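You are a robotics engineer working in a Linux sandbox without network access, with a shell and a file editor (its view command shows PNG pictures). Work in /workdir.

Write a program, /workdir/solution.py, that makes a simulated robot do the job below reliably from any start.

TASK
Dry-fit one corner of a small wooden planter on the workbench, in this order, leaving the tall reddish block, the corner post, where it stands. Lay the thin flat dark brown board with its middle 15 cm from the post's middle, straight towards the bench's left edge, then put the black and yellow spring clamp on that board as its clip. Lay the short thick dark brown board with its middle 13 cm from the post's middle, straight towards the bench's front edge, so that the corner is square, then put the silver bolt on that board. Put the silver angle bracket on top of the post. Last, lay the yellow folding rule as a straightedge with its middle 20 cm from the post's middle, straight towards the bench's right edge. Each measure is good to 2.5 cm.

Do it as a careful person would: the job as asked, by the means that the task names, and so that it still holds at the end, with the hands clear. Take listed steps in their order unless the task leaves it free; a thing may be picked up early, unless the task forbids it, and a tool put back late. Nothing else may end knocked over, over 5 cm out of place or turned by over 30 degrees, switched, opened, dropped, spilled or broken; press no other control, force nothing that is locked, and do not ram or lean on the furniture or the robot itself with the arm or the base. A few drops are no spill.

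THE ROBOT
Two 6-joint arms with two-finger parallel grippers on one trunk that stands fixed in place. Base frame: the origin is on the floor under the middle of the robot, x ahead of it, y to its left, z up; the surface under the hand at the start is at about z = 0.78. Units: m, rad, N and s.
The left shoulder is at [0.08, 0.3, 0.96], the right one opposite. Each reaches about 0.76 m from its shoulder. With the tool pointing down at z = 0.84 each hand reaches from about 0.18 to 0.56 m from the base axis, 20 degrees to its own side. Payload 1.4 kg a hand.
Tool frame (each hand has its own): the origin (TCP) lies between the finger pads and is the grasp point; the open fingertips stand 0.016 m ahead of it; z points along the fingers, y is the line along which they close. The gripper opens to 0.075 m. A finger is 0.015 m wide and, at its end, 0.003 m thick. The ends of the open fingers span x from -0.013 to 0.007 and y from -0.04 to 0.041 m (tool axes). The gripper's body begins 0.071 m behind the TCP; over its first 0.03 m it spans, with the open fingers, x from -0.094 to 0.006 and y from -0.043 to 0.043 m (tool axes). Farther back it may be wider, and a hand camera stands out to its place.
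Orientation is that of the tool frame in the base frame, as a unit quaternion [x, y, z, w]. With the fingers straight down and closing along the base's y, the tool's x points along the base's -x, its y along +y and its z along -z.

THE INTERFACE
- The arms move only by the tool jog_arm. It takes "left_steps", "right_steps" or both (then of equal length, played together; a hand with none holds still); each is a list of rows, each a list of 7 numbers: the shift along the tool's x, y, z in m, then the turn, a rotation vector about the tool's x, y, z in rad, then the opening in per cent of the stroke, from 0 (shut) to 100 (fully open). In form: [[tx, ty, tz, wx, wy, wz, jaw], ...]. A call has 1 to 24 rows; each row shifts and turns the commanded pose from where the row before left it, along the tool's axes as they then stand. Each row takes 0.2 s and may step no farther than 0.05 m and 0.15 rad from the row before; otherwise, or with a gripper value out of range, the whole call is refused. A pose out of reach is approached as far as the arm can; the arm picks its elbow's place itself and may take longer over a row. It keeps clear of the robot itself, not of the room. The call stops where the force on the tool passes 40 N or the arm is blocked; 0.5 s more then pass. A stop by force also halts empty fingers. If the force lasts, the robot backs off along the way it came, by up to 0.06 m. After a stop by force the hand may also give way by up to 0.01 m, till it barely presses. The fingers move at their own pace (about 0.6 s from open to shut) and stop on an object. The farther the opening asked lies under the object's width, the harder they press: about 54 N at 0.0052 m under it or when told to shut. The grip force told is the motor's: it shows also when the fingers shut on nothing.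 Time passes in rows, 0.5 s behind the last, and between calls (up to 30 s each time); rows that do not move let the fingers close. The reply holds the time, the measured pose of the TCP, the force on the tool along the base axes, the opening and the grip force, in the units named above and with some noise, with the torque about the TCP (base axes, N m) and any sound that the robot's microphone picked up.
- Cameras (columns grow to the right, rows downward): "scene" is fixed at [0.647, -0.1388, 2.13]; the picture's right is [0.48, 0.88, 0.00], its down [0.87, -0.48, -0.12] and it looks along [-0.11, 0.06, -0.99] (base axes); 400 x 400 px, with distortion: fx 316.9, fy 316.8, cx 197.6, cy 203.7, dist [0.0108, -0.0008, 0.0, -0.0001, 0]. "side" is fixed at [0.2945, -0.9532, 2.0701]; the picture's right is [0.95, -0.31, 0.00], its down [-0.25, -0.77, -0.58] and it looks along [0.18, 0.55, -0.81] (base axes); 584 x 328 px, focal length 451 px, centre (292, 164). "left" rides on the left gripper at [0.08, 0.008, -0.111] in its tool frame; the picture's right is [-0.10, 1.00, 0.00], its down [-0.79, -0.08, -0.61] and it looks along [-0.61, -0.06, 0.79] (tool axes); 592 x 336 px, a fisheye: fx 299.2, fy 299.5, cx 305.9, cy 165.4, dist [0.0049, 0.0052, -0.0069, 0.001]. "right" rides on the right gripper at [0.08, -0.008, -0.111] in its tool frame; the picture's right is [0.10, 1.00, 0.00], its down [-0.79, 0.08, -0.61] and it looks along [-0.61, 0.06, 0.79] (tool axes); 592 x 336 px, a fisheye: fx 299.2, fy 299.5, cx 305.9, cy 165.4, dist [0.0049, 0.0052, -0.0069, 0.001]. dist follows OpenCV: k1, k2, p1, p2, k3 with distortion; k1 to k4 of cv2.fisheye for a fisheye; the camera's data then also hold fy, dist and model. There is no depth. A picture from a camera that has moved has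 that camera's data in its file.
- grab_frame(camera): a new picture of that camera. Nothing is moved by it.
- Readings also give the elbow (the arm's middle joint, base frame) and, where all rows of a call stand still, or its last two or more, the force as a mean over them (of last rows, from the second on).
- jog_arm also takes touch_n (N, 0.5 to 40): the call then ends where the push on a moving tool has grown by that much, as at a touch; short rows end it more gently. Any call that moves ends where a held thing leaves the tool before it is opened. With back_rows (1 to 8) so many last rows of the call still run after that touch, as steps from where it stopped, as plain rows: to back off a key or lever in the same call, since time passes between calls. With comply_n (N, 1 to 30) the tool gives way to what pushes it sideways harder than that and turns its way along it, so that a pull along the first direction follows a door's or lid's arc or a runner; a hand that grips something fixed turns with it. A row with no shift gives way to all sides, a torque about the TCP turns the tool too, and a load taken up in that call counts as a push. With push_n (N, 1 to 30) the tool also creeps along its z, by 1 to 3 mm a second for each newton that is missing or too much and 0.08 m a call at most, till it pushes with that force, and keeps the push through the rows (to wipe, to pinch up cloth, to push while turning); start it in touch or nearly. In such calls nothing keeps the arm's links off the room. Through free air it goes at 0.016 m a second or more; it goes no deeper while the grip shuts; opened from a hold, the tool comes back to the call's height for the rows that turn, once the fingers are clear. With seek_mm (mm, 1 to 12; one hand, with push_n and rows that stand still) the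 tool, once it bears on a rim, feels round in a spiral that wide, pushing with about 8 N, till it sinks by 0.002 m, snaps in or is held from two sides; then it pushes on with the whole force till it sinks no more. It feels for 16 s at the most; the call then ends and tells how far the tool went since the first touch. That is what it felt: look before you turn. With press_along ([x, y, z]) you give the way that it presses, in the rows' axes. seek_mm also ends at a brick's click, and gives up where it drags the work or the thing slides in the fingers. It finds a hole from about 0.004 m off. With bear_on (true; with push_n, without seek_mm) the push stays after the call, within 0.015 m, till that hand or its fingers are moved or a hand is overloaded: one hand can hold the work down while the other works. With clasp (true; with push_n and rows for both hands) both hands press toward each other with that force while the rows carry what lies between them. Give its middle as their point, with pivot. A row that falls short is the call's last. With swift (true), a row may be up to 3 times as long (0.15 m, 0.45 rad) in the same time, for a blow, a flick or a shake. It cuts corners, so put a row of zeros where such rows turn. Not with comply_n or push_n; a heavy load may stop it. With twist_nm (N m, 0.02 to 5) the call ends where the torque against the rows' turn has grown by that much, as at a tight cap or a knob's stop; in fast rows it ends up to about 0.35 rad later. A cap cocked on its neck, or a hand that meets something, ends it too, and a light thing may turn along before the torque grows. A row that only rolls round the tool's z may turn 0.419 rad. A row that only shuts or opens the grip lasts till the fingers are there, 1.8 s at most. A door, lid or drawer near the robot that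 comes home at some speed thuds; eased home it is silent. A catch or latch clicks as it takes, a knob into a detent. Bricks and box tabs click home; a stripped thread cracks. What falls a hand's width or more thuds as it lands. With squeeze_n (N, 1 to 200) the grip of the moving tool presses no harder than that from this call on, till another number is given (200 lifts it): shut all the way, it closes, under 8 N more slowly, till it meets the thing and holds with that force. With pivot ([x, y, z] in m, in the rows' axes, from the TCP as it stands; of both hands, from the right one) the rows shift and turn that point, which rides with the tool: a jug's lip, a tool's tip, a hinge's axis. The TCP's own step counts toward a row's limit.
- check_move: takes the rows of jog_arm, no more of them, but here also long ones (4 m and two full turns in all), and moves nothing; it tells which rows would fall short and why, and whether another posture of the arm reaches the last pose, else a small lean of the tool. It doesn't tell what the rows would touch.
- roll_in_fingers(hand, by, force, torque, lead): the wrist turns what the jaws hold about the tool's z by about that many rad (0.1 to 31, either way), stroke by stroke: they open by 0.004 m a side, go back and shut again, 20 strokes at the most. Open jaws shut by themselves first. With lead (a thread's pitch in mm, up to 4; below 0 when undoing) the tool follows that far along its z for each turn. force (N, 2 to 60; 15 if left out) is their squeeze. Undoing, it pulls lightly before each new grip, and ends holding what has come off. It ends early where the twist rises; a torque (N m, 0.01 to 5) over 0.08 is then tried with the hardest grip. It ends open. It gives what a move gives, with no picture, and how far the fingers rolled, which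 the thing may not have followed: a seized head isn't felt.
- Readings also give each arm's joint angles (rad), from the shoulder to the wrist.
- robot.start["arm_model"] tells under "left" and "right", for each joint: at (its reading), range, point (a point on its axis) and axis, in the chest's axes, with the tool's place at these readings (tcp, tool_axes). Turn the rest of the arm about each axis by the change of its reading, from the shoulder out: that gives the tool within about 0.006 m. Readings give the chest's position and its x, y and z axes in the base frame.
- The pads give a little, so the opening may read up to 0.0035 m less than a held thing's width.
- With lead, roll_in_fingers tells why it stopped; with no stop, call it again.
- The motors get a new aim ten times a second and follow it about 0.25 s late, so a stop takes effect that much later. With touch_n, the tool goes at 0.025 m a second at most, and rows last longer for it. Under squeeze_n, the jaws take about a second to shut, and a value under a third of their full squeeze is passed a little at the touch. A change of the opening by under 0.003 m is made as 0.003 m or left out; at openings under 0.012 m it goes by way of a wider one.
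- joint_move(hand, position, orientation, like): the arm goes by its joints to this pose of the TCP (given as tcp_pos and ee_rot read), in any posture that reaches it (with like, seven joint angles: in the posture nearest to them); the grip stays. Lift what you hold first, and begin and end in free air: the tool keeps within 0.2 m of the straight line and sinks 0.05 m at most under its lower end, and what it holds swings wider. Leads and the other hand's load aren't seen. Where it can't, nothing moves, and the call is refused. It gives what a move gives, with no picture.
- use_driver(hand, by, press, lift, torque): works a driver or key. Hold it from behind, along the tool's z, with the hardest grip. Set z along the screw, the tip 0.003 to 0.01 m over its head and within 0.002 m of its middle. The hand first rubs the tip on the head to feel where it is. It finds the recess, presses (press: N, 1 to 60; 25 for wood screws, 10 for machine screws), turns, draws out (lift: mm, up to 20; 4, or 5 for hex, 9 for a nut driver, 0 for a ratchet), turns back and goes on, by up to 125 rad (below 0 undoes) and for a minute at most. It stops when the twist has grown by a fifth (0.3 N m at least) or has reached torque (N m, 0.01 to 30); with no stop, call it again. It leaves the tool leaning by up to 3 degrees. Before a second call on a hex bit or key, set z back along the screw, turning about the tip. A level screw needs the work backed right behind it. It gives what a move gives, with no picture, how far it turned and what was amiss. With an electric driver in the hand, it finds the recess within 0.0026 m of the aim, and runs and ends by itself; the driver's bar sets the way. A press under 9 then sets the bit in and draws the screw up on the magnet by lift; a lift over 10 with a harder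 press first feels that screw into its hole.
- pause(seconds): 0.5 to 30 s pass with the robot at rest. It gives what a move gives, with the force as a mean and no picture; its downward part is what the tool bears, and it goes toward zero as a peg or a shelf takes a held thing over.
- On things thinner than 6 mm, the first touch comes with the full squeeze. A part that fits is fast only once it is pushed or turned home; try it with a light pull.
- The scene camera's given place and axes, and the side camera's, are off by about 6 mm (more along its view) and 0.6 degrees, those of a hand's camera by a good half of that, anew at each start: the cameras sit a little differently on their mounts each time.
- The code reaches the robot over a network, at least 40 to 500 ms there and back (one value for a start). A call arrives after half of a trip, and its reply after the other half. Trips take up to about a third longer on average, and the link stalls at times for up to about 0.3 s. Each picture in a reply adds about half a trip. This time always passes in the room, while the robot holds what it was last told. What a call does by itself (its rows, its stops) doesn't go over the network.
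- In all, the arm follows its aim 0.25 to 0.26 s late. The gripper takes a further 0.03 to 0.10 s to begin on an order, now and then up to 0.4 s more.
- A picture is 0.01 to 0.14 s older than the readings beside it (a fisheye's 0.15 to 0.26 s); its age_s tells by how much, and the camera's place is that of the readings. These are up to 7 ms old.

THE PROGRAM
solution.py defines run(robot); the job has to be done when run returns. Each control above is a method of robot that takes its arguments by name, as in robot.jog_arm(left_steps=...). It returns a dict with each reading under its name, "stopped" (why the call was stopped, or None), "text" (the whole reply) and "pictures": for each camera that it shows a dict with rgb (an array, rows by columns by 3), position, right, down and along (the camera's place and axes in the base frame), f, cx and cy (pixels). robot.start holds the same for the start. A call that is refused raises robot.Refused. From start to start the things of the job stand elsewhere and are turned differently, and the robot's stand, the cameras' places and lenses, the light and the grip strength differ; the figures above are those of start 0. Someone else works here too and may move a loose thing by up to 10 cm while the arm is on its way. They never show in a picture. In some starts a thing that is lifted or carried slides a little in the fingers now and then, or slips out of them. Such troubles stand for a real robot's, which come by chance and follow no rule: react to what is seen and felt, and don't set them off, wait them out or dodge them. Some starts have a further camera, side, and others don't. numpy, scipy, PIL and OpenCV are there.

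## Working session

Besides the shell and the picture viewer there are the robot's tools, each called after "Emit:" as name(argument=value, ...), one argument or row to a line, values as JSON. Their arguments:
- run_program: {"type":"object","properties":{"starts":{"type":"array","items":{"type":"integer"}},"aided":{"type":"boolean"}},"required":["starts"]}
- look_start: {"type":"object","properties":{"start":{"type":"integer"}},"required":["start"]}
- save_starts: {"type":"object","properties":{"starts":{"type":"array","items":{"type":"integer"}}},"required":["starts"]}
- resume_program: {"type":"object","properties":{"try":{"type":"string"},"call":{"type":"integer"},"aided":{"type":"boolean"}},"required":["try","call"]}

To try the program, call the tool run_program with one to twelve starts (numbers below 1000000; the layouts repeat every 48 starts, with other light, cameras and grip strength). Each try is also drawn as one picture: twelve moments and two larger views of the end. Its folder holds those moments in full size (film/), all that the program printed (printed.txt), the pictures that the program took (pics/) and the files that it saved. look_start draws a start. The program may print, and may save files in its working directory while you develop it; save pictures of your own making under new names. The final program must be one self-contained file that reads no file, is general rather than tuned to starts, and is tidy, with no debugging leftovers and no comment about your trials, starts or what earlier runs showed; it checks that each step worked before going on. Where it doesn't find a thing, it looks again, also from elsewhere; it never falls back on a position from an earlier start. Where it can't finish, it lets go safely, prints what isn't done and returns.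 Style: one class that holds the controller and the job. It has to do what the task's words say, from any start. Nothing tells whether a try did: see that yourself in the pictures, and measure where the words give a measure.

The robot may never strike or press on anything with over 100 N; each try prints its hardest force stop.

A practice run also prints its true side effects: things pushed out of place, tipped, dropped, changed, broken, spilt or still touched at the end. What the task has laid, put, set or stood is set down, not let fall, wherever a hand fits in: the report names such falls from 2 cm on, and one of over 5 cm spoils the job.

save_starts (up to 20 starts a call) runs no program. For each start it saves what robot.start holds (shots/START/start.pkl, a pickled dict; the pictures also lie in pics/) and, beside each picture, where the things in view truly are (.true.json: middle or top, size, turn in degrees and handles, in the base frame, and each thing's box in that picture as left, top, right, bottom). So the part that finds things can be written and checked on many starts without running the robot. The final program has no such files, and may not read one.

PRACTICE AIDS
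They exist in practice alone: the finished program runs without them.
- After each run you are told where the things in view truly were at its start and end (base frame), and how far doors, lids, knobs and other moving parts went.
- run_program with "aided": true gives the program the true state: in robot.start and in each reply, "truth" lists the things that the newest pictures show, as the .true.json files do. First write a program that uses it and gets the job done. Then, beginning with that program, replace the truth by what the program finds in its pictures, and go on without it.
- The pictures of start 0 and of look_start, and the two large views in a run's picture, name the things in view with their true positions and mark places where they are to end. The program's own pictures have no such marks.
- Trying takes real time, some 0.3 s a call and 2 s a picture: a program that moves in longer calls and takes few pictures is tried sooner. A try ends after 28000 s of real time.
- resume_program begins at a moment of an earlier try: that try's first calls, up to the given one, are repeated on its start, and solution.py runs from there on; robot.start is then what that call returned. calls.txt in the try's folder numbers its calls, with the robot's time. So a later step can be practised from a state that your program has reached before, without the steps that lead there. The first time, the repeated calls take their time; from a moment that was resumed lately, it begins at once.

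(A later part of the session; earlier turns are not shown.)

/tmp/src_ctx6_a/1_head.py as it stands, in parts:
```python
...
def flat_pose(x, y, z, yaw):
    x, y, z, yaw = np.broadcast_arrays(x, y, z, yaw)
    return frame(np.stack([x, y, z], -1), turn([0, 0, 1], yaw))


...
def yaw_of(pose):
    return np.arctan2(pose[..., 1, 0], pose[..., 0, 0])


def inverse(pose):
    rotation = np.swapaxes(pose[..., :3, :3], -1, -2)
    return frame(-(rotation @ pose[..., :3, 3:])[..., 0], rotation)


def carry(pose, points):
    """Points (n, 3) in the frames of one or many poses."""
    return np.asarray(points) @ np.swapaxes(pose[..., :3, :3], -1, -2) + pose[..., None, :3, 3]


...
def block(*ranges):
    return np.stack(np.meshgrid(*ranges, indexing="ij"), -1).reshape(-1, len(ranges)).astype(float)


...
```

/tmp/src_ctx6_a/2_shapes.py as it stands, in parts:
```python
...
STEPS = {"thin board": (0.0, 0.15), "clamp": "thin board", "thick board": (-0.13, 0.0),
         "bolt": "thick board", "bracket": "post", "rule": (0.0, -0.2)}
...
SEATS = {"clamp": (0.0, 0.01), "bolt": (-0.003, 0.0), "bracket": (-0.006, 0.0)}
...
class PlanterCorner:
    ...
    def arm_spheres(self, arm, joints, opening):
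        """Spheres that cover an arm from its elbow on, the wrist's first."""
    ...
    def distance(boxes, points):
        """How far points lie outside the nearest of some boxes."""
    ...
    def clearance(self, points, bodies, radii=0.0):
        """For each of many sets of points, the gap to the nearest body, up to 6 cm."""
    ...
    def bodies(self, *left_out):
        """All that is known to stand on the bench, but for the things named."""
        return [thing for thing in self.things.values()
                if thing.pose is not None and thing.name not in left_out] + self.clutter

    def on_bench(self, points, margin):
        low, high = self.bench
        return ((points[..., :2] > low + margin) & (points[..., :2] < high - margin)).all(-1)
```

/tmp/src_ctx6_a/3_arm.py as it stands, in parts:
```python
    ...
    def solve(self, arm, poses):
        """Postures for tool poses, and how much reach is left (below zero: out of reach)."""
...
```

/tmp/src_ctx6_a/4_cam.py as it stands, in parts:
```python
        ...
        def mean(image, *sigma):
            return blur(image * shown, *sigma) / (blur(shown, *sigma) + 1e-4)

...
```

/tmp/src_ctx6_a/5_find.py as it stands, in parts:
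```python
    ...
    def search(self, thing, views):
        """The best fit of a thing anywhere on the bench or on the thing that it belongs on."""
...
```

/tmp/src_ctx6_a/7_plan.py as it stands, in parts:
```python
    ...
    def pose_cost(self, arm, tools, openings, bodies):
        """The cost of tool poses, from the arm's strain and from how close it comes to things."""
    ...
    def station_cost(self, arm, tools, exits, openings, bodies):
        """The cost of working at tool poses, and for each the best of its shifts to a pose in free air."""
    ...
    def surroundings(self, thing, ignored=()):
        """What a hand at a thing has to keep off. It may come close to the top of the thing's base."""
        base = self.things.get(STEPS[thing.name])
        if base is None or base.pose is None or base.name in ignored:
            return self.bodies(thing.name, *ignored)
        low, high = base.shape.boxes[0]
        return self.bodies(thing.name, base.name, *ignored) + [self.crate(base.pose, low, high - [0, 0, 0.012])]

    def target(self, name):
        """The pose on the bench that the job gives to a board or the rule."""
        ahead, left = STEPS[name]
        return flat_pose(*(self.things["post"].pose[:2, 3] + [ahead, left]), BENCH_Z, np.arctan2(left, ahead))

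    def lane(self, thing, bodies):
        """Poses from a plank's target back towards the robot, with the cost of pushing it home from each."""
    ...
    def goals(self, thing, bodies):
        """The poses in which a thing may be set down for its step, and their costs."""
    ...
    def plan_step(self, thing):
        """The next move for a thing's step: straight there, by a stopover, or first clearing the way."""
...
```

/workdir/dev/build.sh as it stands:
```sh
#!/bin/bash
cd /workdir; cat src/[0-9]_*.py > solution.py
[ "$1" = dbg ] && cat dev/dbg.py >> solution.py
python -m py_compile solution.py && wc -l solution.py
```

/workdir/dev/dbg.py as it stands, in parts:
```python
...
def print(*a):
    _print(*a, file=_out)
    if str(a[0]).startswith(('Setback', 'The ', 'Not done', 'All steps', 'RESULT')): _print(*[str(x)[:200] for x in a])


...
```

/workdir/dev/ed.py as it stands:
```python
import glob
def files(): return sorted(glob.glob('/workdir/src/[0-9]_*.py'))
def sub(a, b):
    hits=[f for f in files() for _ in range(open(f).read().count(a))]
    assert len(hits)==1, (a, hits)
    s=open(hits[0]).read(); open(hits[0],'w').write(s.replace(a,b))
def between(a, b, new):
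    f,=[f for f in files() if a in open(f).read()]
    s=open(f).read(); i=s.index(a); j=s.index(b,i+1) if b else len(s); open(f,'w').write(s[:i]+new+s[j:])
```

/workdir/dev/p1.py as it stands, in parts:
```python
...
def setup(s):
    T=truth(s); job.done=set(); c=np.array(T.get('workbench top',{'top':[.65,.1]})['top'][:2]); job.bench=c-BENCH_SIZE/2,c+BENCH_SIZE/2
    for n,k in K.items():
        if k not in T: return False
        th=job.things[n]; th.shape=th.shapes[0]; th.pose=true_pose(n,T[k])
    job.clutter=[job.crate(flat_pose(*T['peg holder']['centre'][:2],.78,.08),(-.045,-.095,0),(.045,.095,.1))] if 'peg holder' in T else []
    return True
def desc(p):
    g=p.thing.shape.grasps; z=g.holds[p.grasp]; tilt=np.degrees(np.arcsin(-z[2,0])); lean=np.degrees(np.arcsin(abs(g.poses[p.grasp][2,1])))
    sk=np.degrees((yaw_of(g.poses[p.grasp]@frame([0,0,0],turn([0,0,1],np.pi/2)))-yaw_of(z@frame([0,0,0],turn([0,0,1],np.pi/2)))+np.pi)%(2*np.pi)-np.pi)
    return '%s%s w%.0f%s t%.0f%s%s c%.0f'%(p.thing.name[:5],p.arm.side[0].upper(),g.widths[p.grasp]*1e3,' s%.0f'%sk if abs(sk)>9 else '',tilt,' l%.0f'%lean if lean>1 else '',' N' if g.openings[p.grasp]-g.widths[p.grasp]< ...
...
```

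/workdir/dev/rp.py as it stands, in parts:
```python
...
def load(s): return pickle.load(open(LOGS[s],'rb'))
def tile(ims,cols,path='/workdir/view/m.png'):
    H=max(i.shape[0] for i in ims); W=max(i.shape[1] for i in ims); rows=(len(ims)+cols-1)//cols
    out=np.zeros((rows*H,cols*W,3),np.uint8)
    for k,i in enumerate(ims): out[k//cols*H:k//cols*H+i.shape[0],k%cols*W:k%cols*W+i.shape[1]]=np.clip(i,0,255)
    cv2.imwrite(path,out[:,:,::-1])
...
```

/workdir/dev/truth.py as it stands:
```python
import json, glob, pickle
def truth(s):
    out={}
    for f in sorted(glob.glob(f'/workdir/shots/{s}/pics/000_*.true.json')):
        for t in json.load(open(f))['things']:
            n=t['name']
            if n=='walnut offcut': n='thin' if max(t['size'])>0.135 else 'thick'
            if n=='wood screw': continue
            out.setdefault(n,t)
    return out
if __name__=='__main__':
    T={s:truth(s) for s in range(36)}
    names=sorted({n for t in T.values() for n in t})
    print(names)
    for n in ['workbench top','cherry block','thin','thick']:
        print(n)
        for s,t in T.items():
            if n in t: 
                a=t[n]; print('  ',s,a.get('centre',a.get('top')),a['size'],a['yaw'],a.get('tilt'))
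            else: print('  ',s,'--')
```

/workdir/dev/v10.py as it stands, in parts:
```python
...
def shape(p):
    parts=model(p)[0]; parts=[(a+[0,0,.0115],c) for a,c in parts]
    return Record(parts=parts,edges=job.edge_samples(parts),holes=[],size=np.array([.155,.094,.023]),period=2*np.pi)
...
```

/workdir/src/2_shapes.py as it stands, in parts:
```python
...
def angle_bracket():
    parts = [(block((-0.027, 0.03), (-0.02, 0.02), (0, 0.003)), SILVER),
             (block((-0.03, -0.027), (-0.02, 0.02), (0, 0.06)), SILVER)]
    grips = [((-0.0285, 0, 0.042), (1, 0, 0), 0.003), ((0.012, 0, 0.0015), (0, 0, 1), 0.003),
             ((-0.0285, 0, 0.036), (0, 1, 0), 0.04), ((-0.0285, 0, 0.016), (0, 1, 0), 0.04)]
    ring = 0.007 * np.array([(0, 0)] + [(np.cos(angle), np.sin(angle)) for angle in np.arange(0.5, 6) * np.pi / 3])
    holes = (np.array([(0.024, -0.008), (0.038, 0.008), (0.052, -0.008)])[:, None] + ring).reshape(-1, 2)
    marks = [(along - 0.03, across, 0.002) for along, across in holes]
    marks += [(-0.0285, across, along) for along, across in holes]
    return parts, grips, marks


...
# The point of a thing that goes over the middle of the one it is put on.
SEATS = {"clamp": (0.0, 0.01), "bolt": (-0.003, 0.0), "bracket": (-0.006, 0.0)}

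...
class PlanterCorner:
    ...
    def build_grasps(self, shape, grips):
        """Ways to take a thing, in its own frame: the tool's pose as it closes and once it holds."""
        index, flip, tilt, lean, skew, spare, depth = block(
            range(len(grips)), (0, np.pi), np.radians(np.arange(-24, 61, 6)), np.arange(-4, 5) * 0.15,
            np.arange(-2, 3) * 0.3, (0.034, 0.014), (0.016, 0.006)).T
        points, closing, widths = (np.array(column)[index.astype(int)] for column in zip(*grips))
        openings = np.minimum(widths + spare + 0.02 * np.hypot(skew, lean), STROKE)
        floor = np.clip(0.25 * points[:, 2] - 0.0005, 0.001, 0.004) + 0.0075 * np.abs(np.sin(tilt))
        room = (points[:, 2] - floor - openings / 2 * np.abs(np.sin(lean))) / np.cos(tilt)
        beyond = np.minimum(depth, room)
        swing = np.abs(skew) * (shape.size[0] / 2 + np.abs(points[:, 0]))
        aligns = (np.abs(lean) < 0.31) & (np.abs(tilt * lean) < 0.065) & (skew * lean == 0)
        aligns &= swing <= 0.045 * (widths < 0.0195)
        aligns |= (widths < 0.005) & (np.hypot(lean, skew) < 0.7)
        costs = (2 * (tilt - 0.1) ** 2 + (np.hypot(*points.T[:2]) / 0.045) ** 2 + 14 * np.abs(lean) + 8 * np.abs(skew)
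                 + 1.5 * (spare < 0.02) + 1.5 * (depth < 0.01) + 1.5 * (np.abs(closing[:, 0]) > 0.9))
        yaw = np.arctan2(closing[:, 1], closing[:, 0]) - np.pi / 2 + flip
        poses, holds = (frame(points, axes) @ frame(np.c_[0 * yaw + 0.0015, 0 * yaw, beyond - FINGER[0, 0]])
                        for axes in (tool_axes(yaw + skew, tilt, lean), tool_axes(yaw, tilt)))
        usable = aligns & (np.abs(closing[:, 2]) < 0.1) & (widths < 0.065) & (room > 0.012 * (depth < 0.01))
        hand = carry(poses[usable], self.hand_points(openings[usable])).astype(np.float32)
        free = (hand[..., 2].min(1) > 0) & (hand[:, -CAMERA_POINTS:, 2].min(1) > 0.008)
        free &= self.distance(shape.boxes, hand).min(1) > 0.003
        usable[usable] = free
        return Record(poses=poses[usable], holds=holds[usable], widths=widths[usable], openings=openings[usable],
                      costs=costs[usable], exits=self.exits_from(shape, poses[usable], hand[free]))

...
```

```bash
cd /workdir; sed -n '/PICK bolt/,$p' runs/018_start32/log.txt | grep -v -E 'track|rival|survey' | cut -c1-170 | head -90; cat dev/slides.py
```

```text
[153 344s] PICK bolt right w10 open50 tilt30 slant17 cost6.0 at [ 0.577 -0.291  0.798] entry [0.    0.    0.035]
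[156 353s]    look right reg [-0.4 -0.9  1.3] h111
[156 353s]    fit bolt 0.74/1.00 was (-1 6 2d) now (-0 6 2d)
[156 353s]    reconciled (-0 6 2d) tool [-0. -0. -0.]
[157 355s]       glide [ 1.9  0.4 -0.6] F [-1. -0.  1.] w49.5
[158 357s]       feel  [ 0.1 -0.6  0.3] F [-1.  0.  2.] w49.5
[159 358s]       fingers 0 -> 8.6 N 51.6 F [ 5. -1.  2.]
[160 360s]       glide [0.1 0.9 0.7] F [ 8. -1. -2.] w8.6
[160 360s] PUT bolt [0.495 0.036 0.82 ] yaw10 exit [0.    0.    0.035]
[164 368s]    look right reg [ 1.9 -4.2 -2.2] h146
[165 371s]       glide [-1.2  1.7 -1.7] F [5. 5. 1.] w8.6
[166 373s]       feel  [0.9 0.6 0.6] F [2. 3. 3.] w8.6
[167 374s]       glide [0. 0. 0.] F [-1. -0.  2.] w8.6
[168 376s]       fingers 50 -> 50.3 N 0.0 F [1. 2. 1.]
[169 378s]       glide [ 1.  -0.   0.4] F [-5. -4. -3.] w50.3
[172 381s]    look right reg [ 0.4 -0.6 -2.3] h182
[172 381s]    inspect bolt 1 0.71/0.92 (1 2 2d)
[172 381s]    adopt bolt 0.71/0.92 (1 2 2d)
[175 388s] PICK bracket right w40 open74 tilt48 slant0 cost2.9 at [ 0.582 -0.2    0.815] entry [0.    0.    0.035]
[178 398s]    look right reg [-0.4 -1.5 -0.2] h84
[178 398s]    fit bracket 0.60/1.00 was (-2 2 1d) now (-2 2 0d)
[178 398s]    reconciled (-2 2 0d) tool [ 0. -0.  0.]
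[179 400s]       glide [-1.8  0.7 -4. ] F [-6. -1.  1.] w74.5
[180 401s]       glide [ 1.4 -0.3  0.5] F [-1.  1. -1.] w74.5
[181 403s]       feel  [-1.8  1.5 -1. ] F [0. 0. 2.] w74.5
[182 405s]       fingers 0 -> 39.0 N 52.4 F [-1. -0.  2.]
Setback (stop at call 183)
   [183] STOP stopped in row 5 (right hand): the held thing left the tool; the commanded pose is now the measured one
Setback: stopped in row 5 (right hand): the held thing left the tool; the commanded pose is now the measured one
[186 412s]       fingers 74 -> 73.7 N 0.0 F [-0. -0. -1.]
[187 413s]       glide [-0.3  1.5  1.6] F [ 2. -1. -2.] w73.7
[190 418s]    adopt bracket 0.53/1.00 (-0 1 0d)
[193 429s]    look right reg [-0.4 -0.6  0.2] h194
[193 429s]    inspect bracket 1 0.71/1.00 (-2 2 2d)
[193 429s]    adopt bracket 0.71/1.00 (-2 2 2d)
[193 429s] PICK bracket right w40 open74 tilt48 slant0 cost2.9 at [ 0.574 -0.199  0.815] entry [0.    0.    0.035]
[196 435s]    look right reg [-1.6 -0.5 -1.5] h85
[196 435s]    fit bracket 0.57/1.00 was (-2 2 2d) now (-8 2 1d)
[196 435s]    reconciled (-7 2 1d) tool [ 0.  -0.   0.1]
[197 438s]       glide [-0.9  0.5 -0.6] F [ 5.  0. -1.] w73.7
[198 440s]       feel  [-0.9 -0.8 -1.5] F [ 0. -1.  1.] w73.7
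[199 442s]       fingers 0 -> 39.4 N 51.9 F [-0.  0.  2.]
[200 444s]       glide [-2.9  1.  -3.9] F [-0. -1. -4.] w39.4
[200 444s] PUT bracket [0.62  0.039 0.91 ] yaw30 exit [-0.018 -0.011  0.028]
[203 450s]    look right reg [-1.3 -3.8 -1.2] h223
[204 452s]       glide [ 1.1 -0.8 -3.6] F [12.  6.  4.] w39.4
[205 453s]       glide [-1.7 -0.1 -1.4] F [ 1.  1. -1.] w39.4
[206 457s]       feel  [0.3 0.6 6.3] F [6. 3. 0.] w39.4
[207 459s]       feel  [2.2 1.4 4.7] F [-3. -2.  2.] w39.4
[208 460s]       feel  [2.7 0.1 5.3] F [7. 4. 4.] w39.4
[209 461s]       feel  [1.8 4.9 3.7] F [-8. -6. -1.] w39.4
[210 462s]       glide [1.2 0.3 0.2] F [-4. -3.  0.] w39.4
[211 463s]       fingers 74 -> 74.1 N 0.0 F [0. 0. 2.]
[212 465s]       glide [-0.1 -0.4 -3. ] F [7. 5. 1.] w74.1
[215 468s]    look right reg [ 0.  -2.2 -1.6] h247
[215 468s]    inspect bracket 1 0.50/0.91 (-3 -3 -3d)
[215 468s]    adopt bracket 0.50/0.91 (-3 -3 -3d)
[218 476s] PICK rule right w17 open51 tilt-6 slant0 cost5.8 at [ 0.364 -0.298  0.801] entry [0.    0.    0.035]
[221 492s]    look right reg [1.8 1.7 1.1] h170
[221 492s]    fit rule 0.76/0.64 was (0 2 -0d) now (0 13 0d)
[221 492s]    reconciled (0 3 0d) tool [ 0. -0. -0.]
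[222 493s]       glide [ 1.8  1.1 -0.8] F [ 4. -0. -1.] w51.1
[223 496s]       feel  [-1.4 -1.6 -1.5] F [-2. -1.  3.] w51.1
[224 497s]       fingers 0 -> 16.4 N 52.1 F [0. 1. 2.]
Setback (stop at call 225)
   [225] STOP stopped in row 5 (right hand): the held thing left the tool; the commanded pose is now the measured one
Setback: stopped in row 5 (right hand): the held thing left the tool; the commanded pose is now the measured one
[228 503s]       fingers 51 -> 50.3 N 0.0 F [ 0. -0.  0.]
[229 505s]       glide [1.6 0.4 2.2] F [ 3.  0. -2.] w50.3
[232 510s]    adopt rule 0.72/1.00 (0 -0 -0d)
[232 510s] PICK rule right w17 open51 tilt-6 slant0 cost5.9 at [ 0.367 -0.297  0.801] entry [0.    0.    0.035]
[236 521s]    look right reg [1.3 1.3 0.7] h169
[236 521s]    fit rule 0.78/0.62 was (0 -0 -0d) now (0 4 1d)
[236 521s]    reconciled (0 0 1d) tool [-0. -0.  0.]
[237 523s]       glide [-0.1 -0.2  0.3] F [ 3. -1. -0.] w50.3
[238 526s]       feel  [ 0.7  0.6 -1.3] F [0. 1. 2.] w50.3
[239 527s]       fingers 0 -> 16.4 N 52.0 F [-1. -1.  2.]
[240 529s]       glide [ 0.4  1.2 -0.9] F [ 2.  0. -2.] w16.4
[240 529s] PUT rule [ 0.545 -0.164  0.78 ] yaw-90 exit [0.    0.    0.035]
[244 539s]    look right reg [0.4 0.6 0.7] h168
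[245 542s]       glide [ 0.8 -0.9 -0.8] F [-7. -1. -3.] w16.4
[246 544s]       feel  [-0.8  0.6  1.5] F [4. 0. 4.] w16.4
[247 545s]       glide [-0.2 -0.  -0. ] F [0. 0. 2.] w16.4
[248 546s]       fingers 51 -> 51.5 N 0.1 F [-2. -0.  1.]
[249 548s]       glide [ 1.8  0.2 -0.1] F [ 0. -1. -2.] w51.5
[252 553s]    adopt rule 0.73/1.00 (-0 2 0d)
[255 561s]    look right reg [-0.4  0.1  0.5] h101
[256 563s]       glide [1.  1.1 0.9] F [ 4.  1. -1.] w74.9
[257 566s]       feel  [-0.2 -0.1 -1.5] F [-3. -1.  3.] w74.9
[258 568s]       feel  [-1.  -0.2 -1.1] F [-4. -0.  1.] w74.9
# held things in the tool frame, call by call (mm, change since the grip)
from rp import *
for run in sys.argv[1:]:
    st,calls=pickle.load(open(f'{run}/log.pkl','rb')); held={}
    for i,(n,k,r) in enumerate(calls,1):
        if n!='jog_arm': continue
        T={}
        for t in r.get('truth') or []:
            nm=NAMES.get(t['name']) or ('thin' if t['name']=='walnut offcut' and max(t['size'])>.135 else 'thick' if t['name']=='walnut offcut' else None)
            if nm: T[nm]=t
        for side in SIDES:
            tool=frame(r[side+'_tcp_pos'],Rotation.from_quat(r[side+'_ee_rot']).as_matrix())
            if r[side+'_grip_force']>15:
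                if side not in held:
                    c=[nm for nm in T if nm!='post']
                    if not c: continue
                    nm=min(c,key=lambda nm:np.linalg.norm(np.array(T[nm]['centre'])-tool[:3,3])); held[side]=(nm,carry(inverse(tool),[T[nm]['centre']])[0],[],i)
                nm,p0,tr,_=held[side]
                if nm in T: tr.append((i,(np.array(T[nm]['centre'])-carry(tool,[p0])[0])*1e3,r['stopped'],r[side+'_grip_width']))
            elif side in held:
                nm,p0,tr,i0=held.pop(side); big=max(np.linalg.norm(d) for _,d,_,_ in tr)
                if big>6.5 or any(s for _,_,s,_ in tr): print(run.split('/')[-1],nm,i0,' '.join('(%.0f %.0f %.0f)%s'%(*d,'!' if s else '') for _,d,s,_ in tr[1:]))
```

```bash
cd /workdir; cat > /tmp/q3.py <<'E'
import glob,re,numpy as np,pickle
for f in sorted(glob.glob('runs/01[5-8]*/log.txt')):
    T=open(f).read()
    r=re.search(r'RESULT.*',T)
    if not r: continue
    st,_=pickle.load(open(f.replace('.txt','.pkl'),'rb'))
    post=np.array([t['centre'] for t in st['truth'] if t['name']=='cherry block'][0][:2])
    e=np.array(re.findall(r'post\*\((\S+) (\S+) ',T)[-1],float)/1e3
    p=re.findall(r'PUT bracket \[\s*(\S+)\s+(\S+)\s+(\S+)\s*\] yaw(\S+)',T)[-1]
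    yaw=np.radians(float(p[3])); plan=np.array(p[:2],float)-post-e
    got=np.array(re.search(r'brack (\S+?),(\S+?),',r[0]).groups(),float)
    print(f.split('/')[1],'post x %.2f'%post[0],'plan',(plan*1e3).round(0),'seat',((plan-.006*np.array([np.cos(yaw),np.sin(yaw)]))*1e3).round(0),'got',got,'|%.0f|'%np.hypot(*got),'err',(got-plan*1e3).round(0))
E
python /tmp/q3.py
```

```text
015_start1 post x 0.65 plan [-5.  2.] seat [ 1. -0.] got [-9. -5.] |10| err [-4. -7.]
015_start2 post x 0.53 plan [6. 3.] seat [1. 0.] got [3. 6.] |7| err [-3.  3.]
015_start25 post x 0.62 plan [-1. -5.] seat [0. 1.] got [-3. -1.] |3| err [-2.  4.]
015_start30 post x 0.49 plan [ 3. -5.] seat [0. 0.] got [ 8. -7.] |11| err [ 5. -2.]
015_start6 post x 0.57 plan [-2.  6.] seat [-0.  0.] got [-2.  4.] |4| err [-0. -2.]
016_start10 post x 0.54 plan [-5. -2.] seat [1. 0.] got [-5.  0.] |5| err [0. 2.]
016_start12 post x 0.64 plan [ -8. -16.] seat [-12. -11.] got [ -5. -12.] |13| err [3. 4.]
016_start14 post x 0.66 plan [-18.  -2.] seat [-12.   0.] got [-14.   0.] |14| err [4. 2.]
016_start15 post x 0.55 plan [4. 3.] seat [-1. -1.] got [ 4. 14.] |15| err [-0. 11.]
016_start7 post x 0.61 plan [-1.  5.] seat [ 0. -1.] got [-4.  9.] |10| err [-3.  4.]
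017_start18 post x 0.58 plan [-2.  6.] seat [-1.  0.] got [3. 6.] |7| err [ 5. -0.]
017_start19 post x 0.55 plan [ 4. -5.] seat [1. 0.] got [6. 2.] |6| err [2. 7.]
017_start20 post x 0.52 plan [-2.  6.] seat [0. 0.] got [-1.  8.] |8| err [1. 2.]
017_start21 post x 0.60 plan [5. 3.] seat [-0.  0.] got [7. 8.] |11| err [2. 5.]
017_start26 post x 0.51 plan [-3.  5.] seat [ 0. -0.] got [ 5. 18.] |19| err [ 8. 13.]
018_start28 post x 0.50 plan [-2.  6.] seat [0. 0.] got [-3.  6.] |7| err [-1. -0.]
018_start29 post x 0.51 plan [-5. -3.] seat [0. 0.] got [-1.  0.] |1| err [4. 3.]
018_start32 post x 0.61 plan [5. 3.] seat [-0.  0.] got [17. 12.] |21| err [12.  9.]
018_start34 post x 0.59 plan [-5. -3.] seat [0. 0.] got [-3.  3.] |4| err [2. 6.]
018_start56 post x 0.71 plan [ -9. -17.] seat [-12. -12.] got [-11. -16.] |19| err [-2.  1.]
```

```bash
cd /workdir; PYTHONPATH=dev python - <<'E'
from ed import *
sub('''SEATS = {"clamp": (0.0, 0.01), "bolt": (-0.003, 0.0), "bracket": (-0.006, 0.0)}''','''SEATS = {"clamp": (0.0, 0.013), "bolt": (-0.003, 0.0), "bracket": (-0.003, 0.0)}''')
E
dev/build.sh; cat dev/p1.py | head -50; head -30 dev/rp.py
```

```text
1630 solution.py
from rp import *
from truth import truth
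import time
t0=time.time(); job=PlanterCorner(Fake(pickle.load(open('/workdir/shots/0/start.pkl','rb'))))
if sys.argv[1:2]==['0']: print(time.time()-t0,job.arms['left'].limits.round(2).tolist())
K={'post':'cherry block','thin board':'thin','thick board':'thick','rule':'folding rule','clamp':'spring clamp','bracket':'angle bracket','bolt':'bolt'}
def setup(s):
    T=truth(s); job.done=set(); c=np.array(T.get('workbench top',{'top':[.65,.1]})['top'][:2]); job.bench=c-BENCH_SIZE/2,c+BENCH_SIZE/2
    for n,k in K.items():
        if k not in T: return False
        th=job.things[n]; th.shape=th.shapes[0]; th.pose=true_pose(n,T[k])
    job.clutter=[job.crate(flat_pose(*T['peg holder']['centre'][:2],.78,.08),(-.045,-.095,0),(.045,.095,.1))] if 'peg holder' in T else []
    return True
def desc(p):
    g=p.thing.shape.grasps; z=g.holds[p.grasp]; tilt=np.degrees(np.arcsin(-z[2,0])); lean=np.degrees(np.arcsin(abs(g.poses[p.grasp][2,1])))
    sk=np.degrees((yaw_of(g.poses[p.grasp]@frame([0,0,0],turn([0,0,1],np.pi/2)))-yaw_of(z@frame([0,0,0],turn([0,0,1],np.pi/2)))+np.pi)%(2*np.pi)-np.pi)
    return '%s%s w%.0f%s t%.0f%s%s c%.0f'%(p.thing.name[:5],p.arm.side[0].upper(),g.widths[p.grasp]*1e3,' s%.0f'%sk if abs(sk)>9 else '',tilt,' l%.0f'%lean if lean>1 else '',' N' if g.openings[p.grasp]-g.widths[p.grasp]<.0145 else '',p.cost)
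if __name__=='__main__':
  for s in map(int,sys.argv[1:]):
    if not setup(s): print(s,'incomplete'); continue
    line='%2d post %.2f %.2f:'%(s,*job.things['post'].pose[:2,3]); t0=time.time()
    for n in STEPS:
        th=job.things[n]
        for k in range(5):
            p=job.plan_step(th)
            if p is None: line+=' | FAIL '+n; break
            p.thing.pose=p.goal; line+=' | '+desc(p)+(' TIP' if p.goal[2,2]<.999 else '')
            if p.thing is th and (p.goal[2,3]>.79 or (not isinstance(STEPS[n],str) and len(p.goals.poses)==26)):
                if p.goal[2,3]<.79:
                    d=job.target(n)[0,3]-p.goal[0,3]
                    if d>.02: line+=' push%.0f'%(d*100); th.pose=job.target(n)
                break
            line+=' ASIDE'
        job.done.add(n)
    print(line,'%.0fs'%(time.time()-t0),flush=True)
import glob, pickle, numpy as np, cv2, sys
sys.path.insert(0,'/workdir/dev')
src=''.join(open(f).read() for f in sorted(glob.glob('/workdir/src/[0-9]_*.py')))
exec(compile(src,'prog','exec'))
LOGS={int(p.split('start')[1].split('/')[0]):p for p in sorted(glob.glob('/workdir/runs/00[67]_start*/log.pkl'))}
NAMES={'cherry block':'post','spring clamp':'clamp','angle bracket':'bracket','folding rule':'rule','bolt':'bolt'}
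def true_things(lst):
    o={}
    for t in lst:
        n=NAMES.get(t['name'],t['name'])
        if n=='walnut offcut': n='thin board' if t['size'][0]>.13 else 'thick board'
        o[n]=t
    return o
def true_pose(n,t):
    p=flat_pose(*t['centre'][:2],max(.78,t['centre'][2]-t['size'][2]/2) if t['centre'][2]-t['size'][2]/2>.79 else .78,np.radians(t['yaw']))
    if n=='clamp': p=p@frame([-0.002,-0.022,0])
    return p
class Fake:
    Refused=RuntimeError
    def __init__(s,start): s.start=start; s.q=[]
    def pause(s,**k): return s.q.pop(0)
    grab_frame=pause
def load(s): return pickle.load(open(LOGS[s],'rb'))
def tile(ims,cols,path='/workdir/view/m.png'):
    H=max(i.shape[0] for i in ims); W=max(i.shape[1] for i in ims); rows=(len(ims)+cols-1)//cols
    out=np.zeros((rows*H,cols*W,3),np.uint8)
    for k,i in enumerate(ims): out[k//cols*H:k//cols*H+i.shape[0],k%cols*W:k%cols*W+i.shape[1]]=np.clip(i,0,255)
    cv2.imwrite(path,out[:,:,::-1])
def label(im,t):
    im=np.ascontiguousarray(np.clip(im,0,255).astype(np.uint8)); cv2.putText(im,str(t),(3,14),0,0.5,(0,255,255),1); return im
```

```bash
cd /workdir/dev; export OMP_NUM_THREADS=1; (timeout 550 python p1.py $(seq 0 2 35) > /tmp/pa.txt 2>&1 &) ; timeout 550 python p1.py $(seq 1 2 35) > /tmp/pb.txt 2>&1; sleep 20; cat /tmp/pa.txt /tmp/pb.txt | python -c "
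import sys,re
for l in sys.stdin:
    c=[int(x) for x in re.findall(r' c(\d+)',l)]
    if 'FAIL' in l or not c or max(c)>=13 or 'TIP' in l: print(l.strip()[:260])
    else: print(l[:2],'ok',max(c),end='; ')
"
```

```text
4.417261838912964 [[-2.58, 3.02], [-1.54, 2.06], [0.03, 3.05], [-1.54, 1.54], [0.03, 3.11], [-2.06, 2.06]]
0 post 0.64 0.02: | thin L w60 t-12 c11 push7 | clampL w57 t36 c4 | thickR w50 t12 c3 ASIDE | thickL w50 t30 c2 | boltR w10 t30 c3 | brackR w40 t54 N c14 | ruleR w17 t-0 c6 push10 2s
 2 ok 4;  4 ok 6;  6 ok 5;  8 ok 11; 10 ok 4; 12 ok 7; 14 ok 8; 16 ok 7; 18 ok 9; 20 ok 5; 22 ok 4; 24 ok 7; 26 ok 4; 28 ok 7; 30 ok 10; 32 ok 6; 34 ok 7;  1 ok 7;  3 ok 8;  5 ok 8;  7 ok 9;  9 ok 9; 11 ok 7; 13 ok 4; 15 ok 4; 17 ok 11; 19 ok 4; 21 ok 7; 23 ok 4; 25 ok 10; 27 post 0.54 -0.10: | thin L w60 t-12 l8 c10 | clampL w57 t24 l8 c5 | thickR w50 t12 l8 c10 ASIDE | thickL w50 t42 c3 | boltR w58 t30 c5 | brackR w3 s-26 t-18 l24 c19 | ruleR w17 t-0 c2 1s
29 ok 4; 31 ok 4; 33 ok 10; 35 ok 7; 
```

```bash
cd /workdir/dev; cat > p6.py <<'E'
# planner on synthetic layouts: dev layouts jittered, small things turned at random
from p1 import *
def gaps():
    T=list(job.things.values())
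    return min(job.clearance(carry(a.pose,a.shape.skin)[None],[b])[0] for a in T for b in T+job.clutter if a is not b)
def make(seed):
    rng=np.random.default_rng(seed)
    while True:
        s=rng.integers(36)
        if not setup(s): continue
        for n,th in job.things.items():
            d=rng.uniform(-.025,.025,2)*(1 if n not in SEATS else 1.6)
            if n=='post': d[0]=min(d[0],.715-th.pose[0,3])
            if n in SEATS: d[0]=min(d[0],{'bracket':.75,'bolt':.72,'clamp':.62}[n]-th.pose[0,3])
            th.pose=flat_pose(*(th.pose[:2,3]+d),.78,rng.uniform(-3.2,3.2) if n in SEATS else yaw_of(th.pose))
        if gaps()>.012 and all(job.on_bench(t.pose[:3,3],.012) for t in job.things.values()): return s
def play():
    line=''
    for n in STEPS:
        th=job.things[n]
        for k in range(6):
            p=job.plan_step(th)
            if p is None: return line+' | FAIL '+n+' at %.2f %.2f %.0f'%(*th.pose[:2,3],np.degrees(yaw_of(th.pose)))
            p.thing.pose=p.goal if p.goal[2,2]>.999 else flat_pose(*p.goal[:2,3],.91,yaw_of(p.goal)); line+=' | '+desc(p)
            if p.thing is th and (p.goal[2,3]>.79 or (not isinstance(STEPS[n],str) and len(p.goals.poses)==26)):
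                if p.goal[2,3]<.79: th.pose=job.target(n)
                break
            line+=' ASIDE'
        else: return line+' | FAIL loop '+n
        job.done.add(n)
    return line
if __name__=='__main__':
    if sys.argv[1]=='gaps':
        print(sorted(round(gaps()*1e3) for s in range(36) if setup(s))); sys.exit()
    for seed in range(int(sys.argv[1]),int(sys.argv[2])):
        s=make(seed); head='%d(%d) post %.2f %.2f:'%(seed,s,*job.things['post'].pose[:2,3]); print(head,play(),flush=True)
E
export OMP_NUM_THREADS=1; python p6.py gaps; (timeout 520 python p6.py 1000 1150 > /tmp/pa.txt 2>&1 &) ; timeout 520 python p6.py 2000 2150 > /tmp/pb.txt 2>&1; sleep 15; cat /tmp/pa.txt /tmp/pb.txt | wc -l;  cat /tmp/pa.txt /tmp/pb.txt | grep -E 'FAIL|Error' | sed -E 's/: .*\| FAIL/ FAIL/' | cut -c1-200
```

```text
[-1, 4, 9, 11, 11, 13, 14, 15, 15, 16, 16, 18, 19, 20, 21, 22, 23, 24, 25, 25, 25, 25, 26, 26, 27, 28, 29, 31, 32, 34, 36, 39, 41, 42, 43, 45]
300
1064(9) post 0.56 0.06 FAIL bracket at 0.74 -0.07 -145
1072(18) post 0.60 -0.15 FAIL bracket at 0.72 -0.15 -112
1101(27) post 0.53 -0.12 FAIL bracket at 0.63 -0.12 -47
1114(6) post 0.59 -0.02 FAIL bolt at 0.72 -0.16 -78
1115(8) post 0.71 0.02 FAIL bracket at 0.75 -0.22 -179
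1117(33) post 0.69 0.12 FAIL rule at 0.58 -0.34 -90
2021(27) post 0.53 -0.12 FAIL bracket at 0.62 -0.13 -4
2024(8) post 0.71 0.03 FAIL thin board at 0.42 0.15 -90
2138(27) post 0.55 -0.10 FAIL bracket at 0.64 -0.14 -24
```

```bash
cd /workdir/dev; cat > p7.py <<'E'
from p6 import *
ims=[]
for seed in map(int,sys.argv[1:]):
    make(seed); line=play()
    n=re.search(r'FAIL (?:loop )?([a-z ]+?)( at|$)',line) if (re:=__import__('re')) else 0
    if not n: print(seed,'ok',line[-110:]); continue
    th=job.things[n[1]]; g=th.shape.grasps; bodies=job.surroundings(th); out=[]
    for arm in job.arms.values():
        T=th.pose@g.poses; reach=job.solve(arm,T)[1]
        c=job.pose_cost(arm,T,g.openings,bodies); sc=job.station_cost(arm,T,g.exits@th.pose[:3,:3].T,g.openings,bodies)[0]
        out.append('%s reach max %.3f n>.004 %d free %d station %d'%(arm.side,reach.max(),(reach>.004).sum(),np.isfinite(c).sum(),np.isfinite(sc).sum()))
    print(seed,n[1],out,'goals',np.isfinite(job.goals(th,bodies).costs).sum())
    im=np.full((330,330,3),255,np.uint8); px=lambda p:np.int32(np.c_[(0.45-p[:,1])*330,(0.95-p[:,0])*330]*1.0)
    for b in job.bodies():
        for box in b.shape.boxes: cv2.fillConvexPoly(im,cv2.convexHull(px(carry(b.pose,block(*box.T)))),(255,0,0) if b is th else (0,0,200) if b.name=='post' else (120,120,120))
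    for y in (.3,-.3): cv2.circle(im,tuple(px(np.array([[.08,y]]))[0].tolist()),4,(0,0,0),-1)
    cv2.putText(im,str(seed),(3,14),0,.5,(0,0,0)); ims.append(im)
if ims: tile(ims,5)
E
OMP_NUM_THREADS=1 python p7.py 1064 1072 1101 2021 2138 1115 1114 1117 2024
```

```text
1064 bracket ['left reach max -0.054 n>.004 0 free 0 station 0', 'right reach max -0.014 n>.004 0 free 0 station 0'] goals 468
1072 bracket ['left reach max -0.062 n>.004 0 free 0 station 0', 'right reach max 0.035 n>.004 62 free 0 station 0'] goals 468
1101 bracket ['left reach max 0.051 n>.004 58 free 0 station 0', 'right reach max 0.129 n>.004 649 free 0 station 0'] goals 468
2021 bracket ['left reach max 0.048 n>.004 75 free 0 station 0', 'right reach max 0.133 n>.004 934 free 0 station 0'] goals 468
2138 bracket ['left reach max 0.030 n>.004 11 free 0 station 0', 'right reach max 0.131 n>.004 652 free 0 station 0'] goals 468
1115 bracket ['left reach max -0.151 n>.004 0 free 0 station 0', 'right reach max 0.001 n>.004 0 free 0 station 0'] goals 468
1114 bolt ['left reach max -0.109 n>.004 0 free 0 station 0', 'right reach max 0.000 n>.004 0 free 0 station 0'] goals 22
1117 rule ['left reach max -0.116 n>.004 0 free 0 station 0', 'right reach max 0.075 n>.004 1088 free 1088 station 756'] goals 2
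2024 thin board ['left reach max 0.109 n>.004 820 free 820 station 818', 'right reach max 0.099 n>.004 108 free 106 station 102'] goals 2
```

View /workdir/view/m.png

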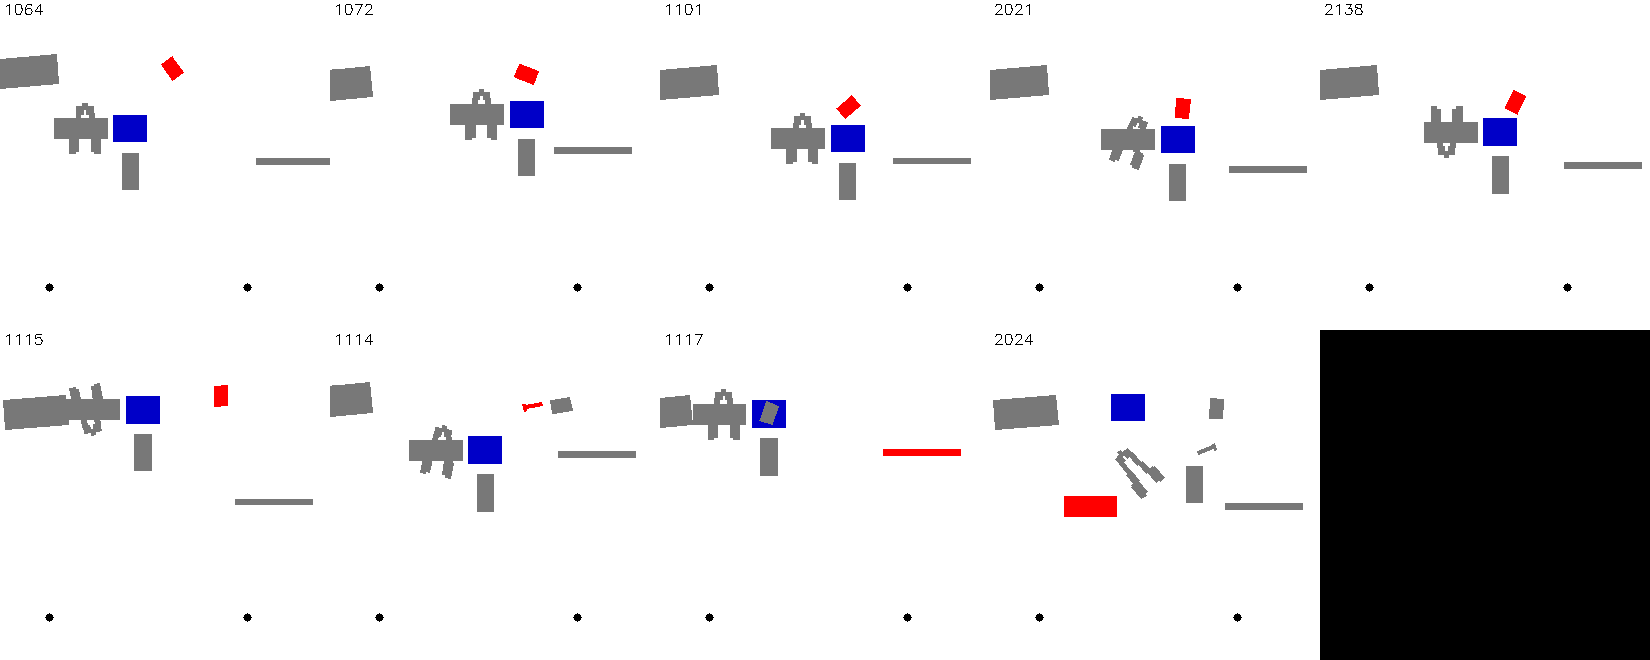

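```bash
cd /workdir/dev; cat > p8.py <<'E'
from p6 import *
rows=[]
def dist(p): return min(np.hypot(p[0]-.08,p[1]-y) for y in (.3,-.3))
def row(s):
    P={n:t.pose[:2,3] for n,t in job.things.items()}; post=P['post']; d=P['bracket']-post
    ln=job.lane(job.things['rule'],[]); lt=job.lane(job.things['thin board'],[])
    return [s,*post,dist(post),dist(P['bracket']),dist(P['bolt']),dist(P['clamp']),dist(post+[0,-.2]),dist(post+[0,.15]),*d,job.solve(ln.arm,ln.tools[0])[1],job.solve(lt.arm,lt.tools[0])[1]]
R=np.array([row(s) for s in range(36) if setup(s)])
np.set_printoptions(precision=3,suppress=True,linewidth=200)
print('s postx posty dpost dbrack dbolt dclamp drule dthin bx by reachR reachT')
for c in (3,4,5,7,8): print(c,np.sort(R[:,c])[-5:])
print('push reach',np.sort(R[:,11])[:5],np.sort(R[:,12])[:5])
print(R[R[:,9]>.03][:,[0,1,2,9,10]])
for seed in (1064,1072,1101,2021,2138,1115,1114,1117): make(seed); print(np.array(row(seed)))
E
OMP_NUM_THREADS=1 python p8.py
```

```text
s postx posty dpost dbrack dbolt dclamp drule dthin bx by reachR reachT
3 [0.622 0.628 0.628 0.634 0.694]
4 [0.601 0.617 0.623 0.666 0.667]
5 [0.577 0.579 0.599 0.61  0.647]
7 [0.584 0.597 0.598 0.631 0.638]
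8 [0.589 0.59  0.599 0.628 0.645]
push reach [0.024 0.026 0.061 0.062 0.068] [0.036 0.044 0.067 0.081 0.086]
[[ 3.     0.573 -0.006  0.085 -0.171]
 [ 6.     0.572 -0.035  0.121 -0.194]
 [ 8.     0.709  0.006  0.034 -0.248]
 [ 9.     0.576  0.06   0.139 -0.156]
 [17.     0.455  0.006  0.084 -0.062]
 [18.     0.585 -0.127  0.101 -0.028]
 [19.     0.554 -0.034  0.082 -0.169]
 [26.     0.513  0.021  0.145 -0.162]
 [27.     0.541 -0.095  0.111 -0.02 ]
 [28.     0.503 -0.124  0.031 -0.111]
 [29.     0.506 -0.057  0.031 -0.146]
 [31.     0.55  -0.033  0.113 -0.192]
 [34.     0.592 -0.04   0.041 -0.232]]
[1064.       0.56     0.055    0.539    0.7      0.584    0.551    0.505    0.489    0.182   -0.128    0.124    0.103]
[1072.       0.604   -0.146    0.546    0.663    0.504    0.491    0.526    0.601    0.121    0.001    0.132    0.062]
[1101.       0.53    -0.119    0.485    0.574    0.539    0.551    0.45     0.524    0.096   -0.003    0.093    0.112]
[2021.       0.528   -0.119    0.483    0.566    0.508    0.544    0.448    0.522    0.093   -0.016    0.092    0.112]
[2138.       0.55    -0.096    0.512    0.582    0.559    0.522    0.47     0.53     0.09    -0.045    0.102    0.116]
[1115.       0.708    0.017    0.689    0.675    0.539    0.539    0.639    0.642    0.042   -0.236    0.023    0.04 ]
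[1114.       0.586   -0.02     0.578    0.643    0.654    0.444    0.512    0.534    0.135   -0.231    0.125    0.128]
[1117.       0.695    0.12     0.641    0.532    0.558    0.452    0.653    0.616   -0.162   -0.142    0.003    0.069]
```

```bash
cd /workdir; cp -r src /tmp/src_ctx6_b; PYTHONPATH=dev python - <<'E'
from ed import *
sub('''            np.arange(-2, 3) * 0.3, (0.034, 0.014), (0.016, 0.006)).T''','''            np.arange(-3, 4) * 0.3, (0.034, 0.014), (0.016, 0.006)).T''')
sub('''(np.hypot(lean, skew) < 0.7)''','''(np.hypot(lean, skew / 1.5) < 0.7)''')
E
cd dev; OMP_NUM_THREADS=1 python p7.py 1064 1072 1101 2021 2138 1115 1114 | cut -c1-250
cat > p9.py <<'E'
from p6 import *
for seed in map(int,sys.argv[1:]):
    make(seed); play(); th=job.things['bracket']; g=th.shape.grasps; arm=job.arms['right']
    T=th.pose@g.poses; q,reach=job.solve(arm,T); ok=np.flatnonzero(reach>.004)
    if not len(ok): print(seed,'none'); continue
    pts,r=job.arm_spheres(arm,q[ok],g.openings[ok]); gap=job.clearance(pts,job.surroundings(th),r); k=gap.argmax()
    post=job.things['post']; d=job.distance(post.shape.boxes,carry(inverse(post.pose),pts[k]))-r
    print(seed,len(g.poses),'best gap %.3f'%gap[k],'point',d.argmin(),'of',len(d),'z axis',T[ok[k],:3,2].round(2),'w',g.widths[ok[k]],'reach %.3f'%reach[ok[k]], 'local',carry(inverse(T[ok[k]]),pts[k])[d.argmin()].round(3))
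E
OMP_NUM_THREADS=1 python p9.py 1064 1072 1101 2021 2138 1115
```

```text
1064 bracket ['left reach max -0.054 n>.004 0 free 0 station 0', 'right reach max -0.014 n>.004 0 free 0 station 0'] goals 468
1072 bracket ['left reach max -0.062 n>.004 0 free 0 station 0', 'right reach max 0.035 n>.004 72 free 0 station 0'] goals 468
1101 bracket ['left reach max 0.051 n>.004 86 free 0 station 0', 'right reach max 0.129 n>.004 823 free 0 station 0'] goals 468
2021 bracket ['left reach max 0.048 n>.004 94 free 0 station 0', 'right reach max 0.133 n>.004 1158 free 0 station 0'] goals 468
2138 bracket ['left reach max 0.030 n>.004 19 free 0 station 0', 'right reach max 0.131 n>.004 857 free 0 station 0'] goals 468
1115 bracket ['left reach max -0.151 n>.004 0 free 0 station 0', 'right reach max 0.001 n>.004 0 free 0 station 0'] goals 468
1114 bolt ['left reach max -0.109 n>.004 0 free 0 station 0', 'right reach max 0.000 n>.004 0 free 0 station 0'] goals 22
1064 none
1072 4604 best gap -0.011 point 0 of 194 z axis [ 0.79 -0.09 -0.6 ] w 0.003 reach 0.006 local [-0.044 -0.    -0.121]
1101 4604 best gap 0.000 point 186 of 194 z axis [ 0.34  0.25 -0.91] w 0.003 reach 0.007 local [ 0.07  -0.022 -0.105]
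2021 4604 best gap -0.004 point 103 of 194 z axis [ 0.05  0.81 -0.59] w 0.003 reach 0.019 local [-0.044  0.032 -0.054]
2138 4604 best gap -0.001 point 71 of 194 z axis [ 0.21  0.84 -0.49] w 0.003 reach 0.044 local [-0.055  0.027 -0.04 ]
1115 none
```

```bash
cd /workdir/dev; cat > p10.py <<'E'
# share of brackets behind the post that can't be gripped
from p1 import *
rng=np.random.default_rng(0); setup(0); job.clutter=[]
for n,t in job.things.items(): t.pose=None
post,th=job.things['post'],job.things['bracket']; g=th.shape.grasps; res=[]
while len(res)<400:
    p=np.array([rng.uniform(.45,.64),rng.uniform(-.13,.08)]); r,a=rng.uniform(.1,.17),rng.uniform(-1.0,.1); b=p+r*np.array([np.cos(a),np.sin(a)])
    if np.hypot(b[0]-.08,b[1]+.3)>.667 or b[1]>-.02: continue
    post.pose=flat_pose(*p,.78,np.pi/2); th.pose=flat_pose(*b,.78,rng.uniform(-3.14,3.14))
    c=min((job.station_cost(arm,th.pose@g.poses,g.exits@th.pose[:3,:3].T,g.openings,job.surroundings(th))[0]+g.costs).min() for arm in job.arms.values())
    res.append((c,p[0],r,a))
R=np.array(res); bad=~np.isfinite(R[:,0])
print(len(g.poses),'grasps; fail %.1f%%'%(100*bad.mean()),'cost>15 %.1f%%'%(100*(R[:,0]>15).mean()),'fail by angle',[round(100*bad[(R[:,3]>a)&(R[:,3]<a+.275)].mean()) for a in (-1,-.725,-.45,-.175)])
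E
export OMP_NUM_THREADS=1; python p10.py; cd ..; cp -r src /tmp/src_wide; cp /tmp/src_ctx6_b/* src/; cd dev; python p10.py; cd ..; cp /tmp/src_wide/* src/; PYTHONPATH=dev python - <<'E'
from ed import *
sub('''    ring = 0.007 *''','''    grips += [((-0.0285, across, 0.052), (1, 0, 0), 0.003) for across in (-0.012, 0.012)]
    ring = 0.007 *''')
E
cd dev; python p10.py
```

```text
4604 grasps; fail 5.5% cost>15 14.0% fail by angle [2, 5, 8, 12]
3720 grasps; fail 6.5% cost>15 14.2% fail by angle [4, 6, 8, 12]
13604 grasps; fail 3.0% cost>15 9.5% fail by angle [1, 3, 2, 10]
```

```bash
cd /workdir/dev; cat > p11.py <<'E'
# share of free-standing far things that can't be gripped
from p1 import *
setup(0); job.clutter=[]
for n,t in job.things.items(): t.pose=None
arm=job.arms['right']
for n,ds in (('bracket',(.62,.64,.655,.667,.68)),('bolt',(.6,.62,.635,.65,.665)),('clamp',(.56,.58,.6,.62))):
    th=job.things[n]; g=th.shape.grasps; out=[]
    for d in ds:
        C=[]
        for yaw in np.arange(0,6.28,.15):
            th.pose=flat_pose(.08+d,-.3,.78,yaw); C.append((job.station_cost(arm,th.pose@g.poses,g.exits@th.pose[:3,:3].T,g.openings,[])[0]+g.costs).min())
        out.append('%.3f: %.0f%%'%(d,100*np.isinf(C).mean()))
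    th.pose=None; print('  ',n,len(g.poses),*out)
E
export OMP_NUM_THREADS=1; echo wide+offcentre; python p11.py; cd ..; cp -r src /tmp/src_wide2; cp /tmp/src_wide/* src/; cd dev; echo wide; python p11.py; cd ..; cp /tmp/src_ctx6_b/* src/; cd dev; echo old; python p11.py
```

```text
wide+offcentre
   bracket 13604 0.620: 0% 0.640: 0% 0.655: 0% 0.667: 0% 0.680: 2%
   bolt 340 0.600: 0% 0.620: 0% 0.635: 0% 0.650: 10% 0.665: 21%
   clamp 352 0.560: 0% 0.580: 0% 0.600: 0% 0.620: 14%
wide
   bracket 4604 0.620: 0% 0.640: 0% 0.655: 0% 0.667: 2% 0.680: 7%
   bolt 340 0.600: 0% 0.620: 0% 0.635: 0% 0.650: 10% 0.665: 21%
   clamp 352 0.560: 0% 0.580: 0% 0.600: 0% 0.620: 14%
old
   bracket 3720 0.620: 0% 0.640: 0% 0.655: 0% 0.667: 2% 0.680: 7%
   bolt 288 0.600: 0% 0.620: 0% 0.635: 0% 0.650: 29% 0.665: 43%
   clamp 352 0.560: 0% 0.580: 0% 0.600: 0% 0.620: 14%
```

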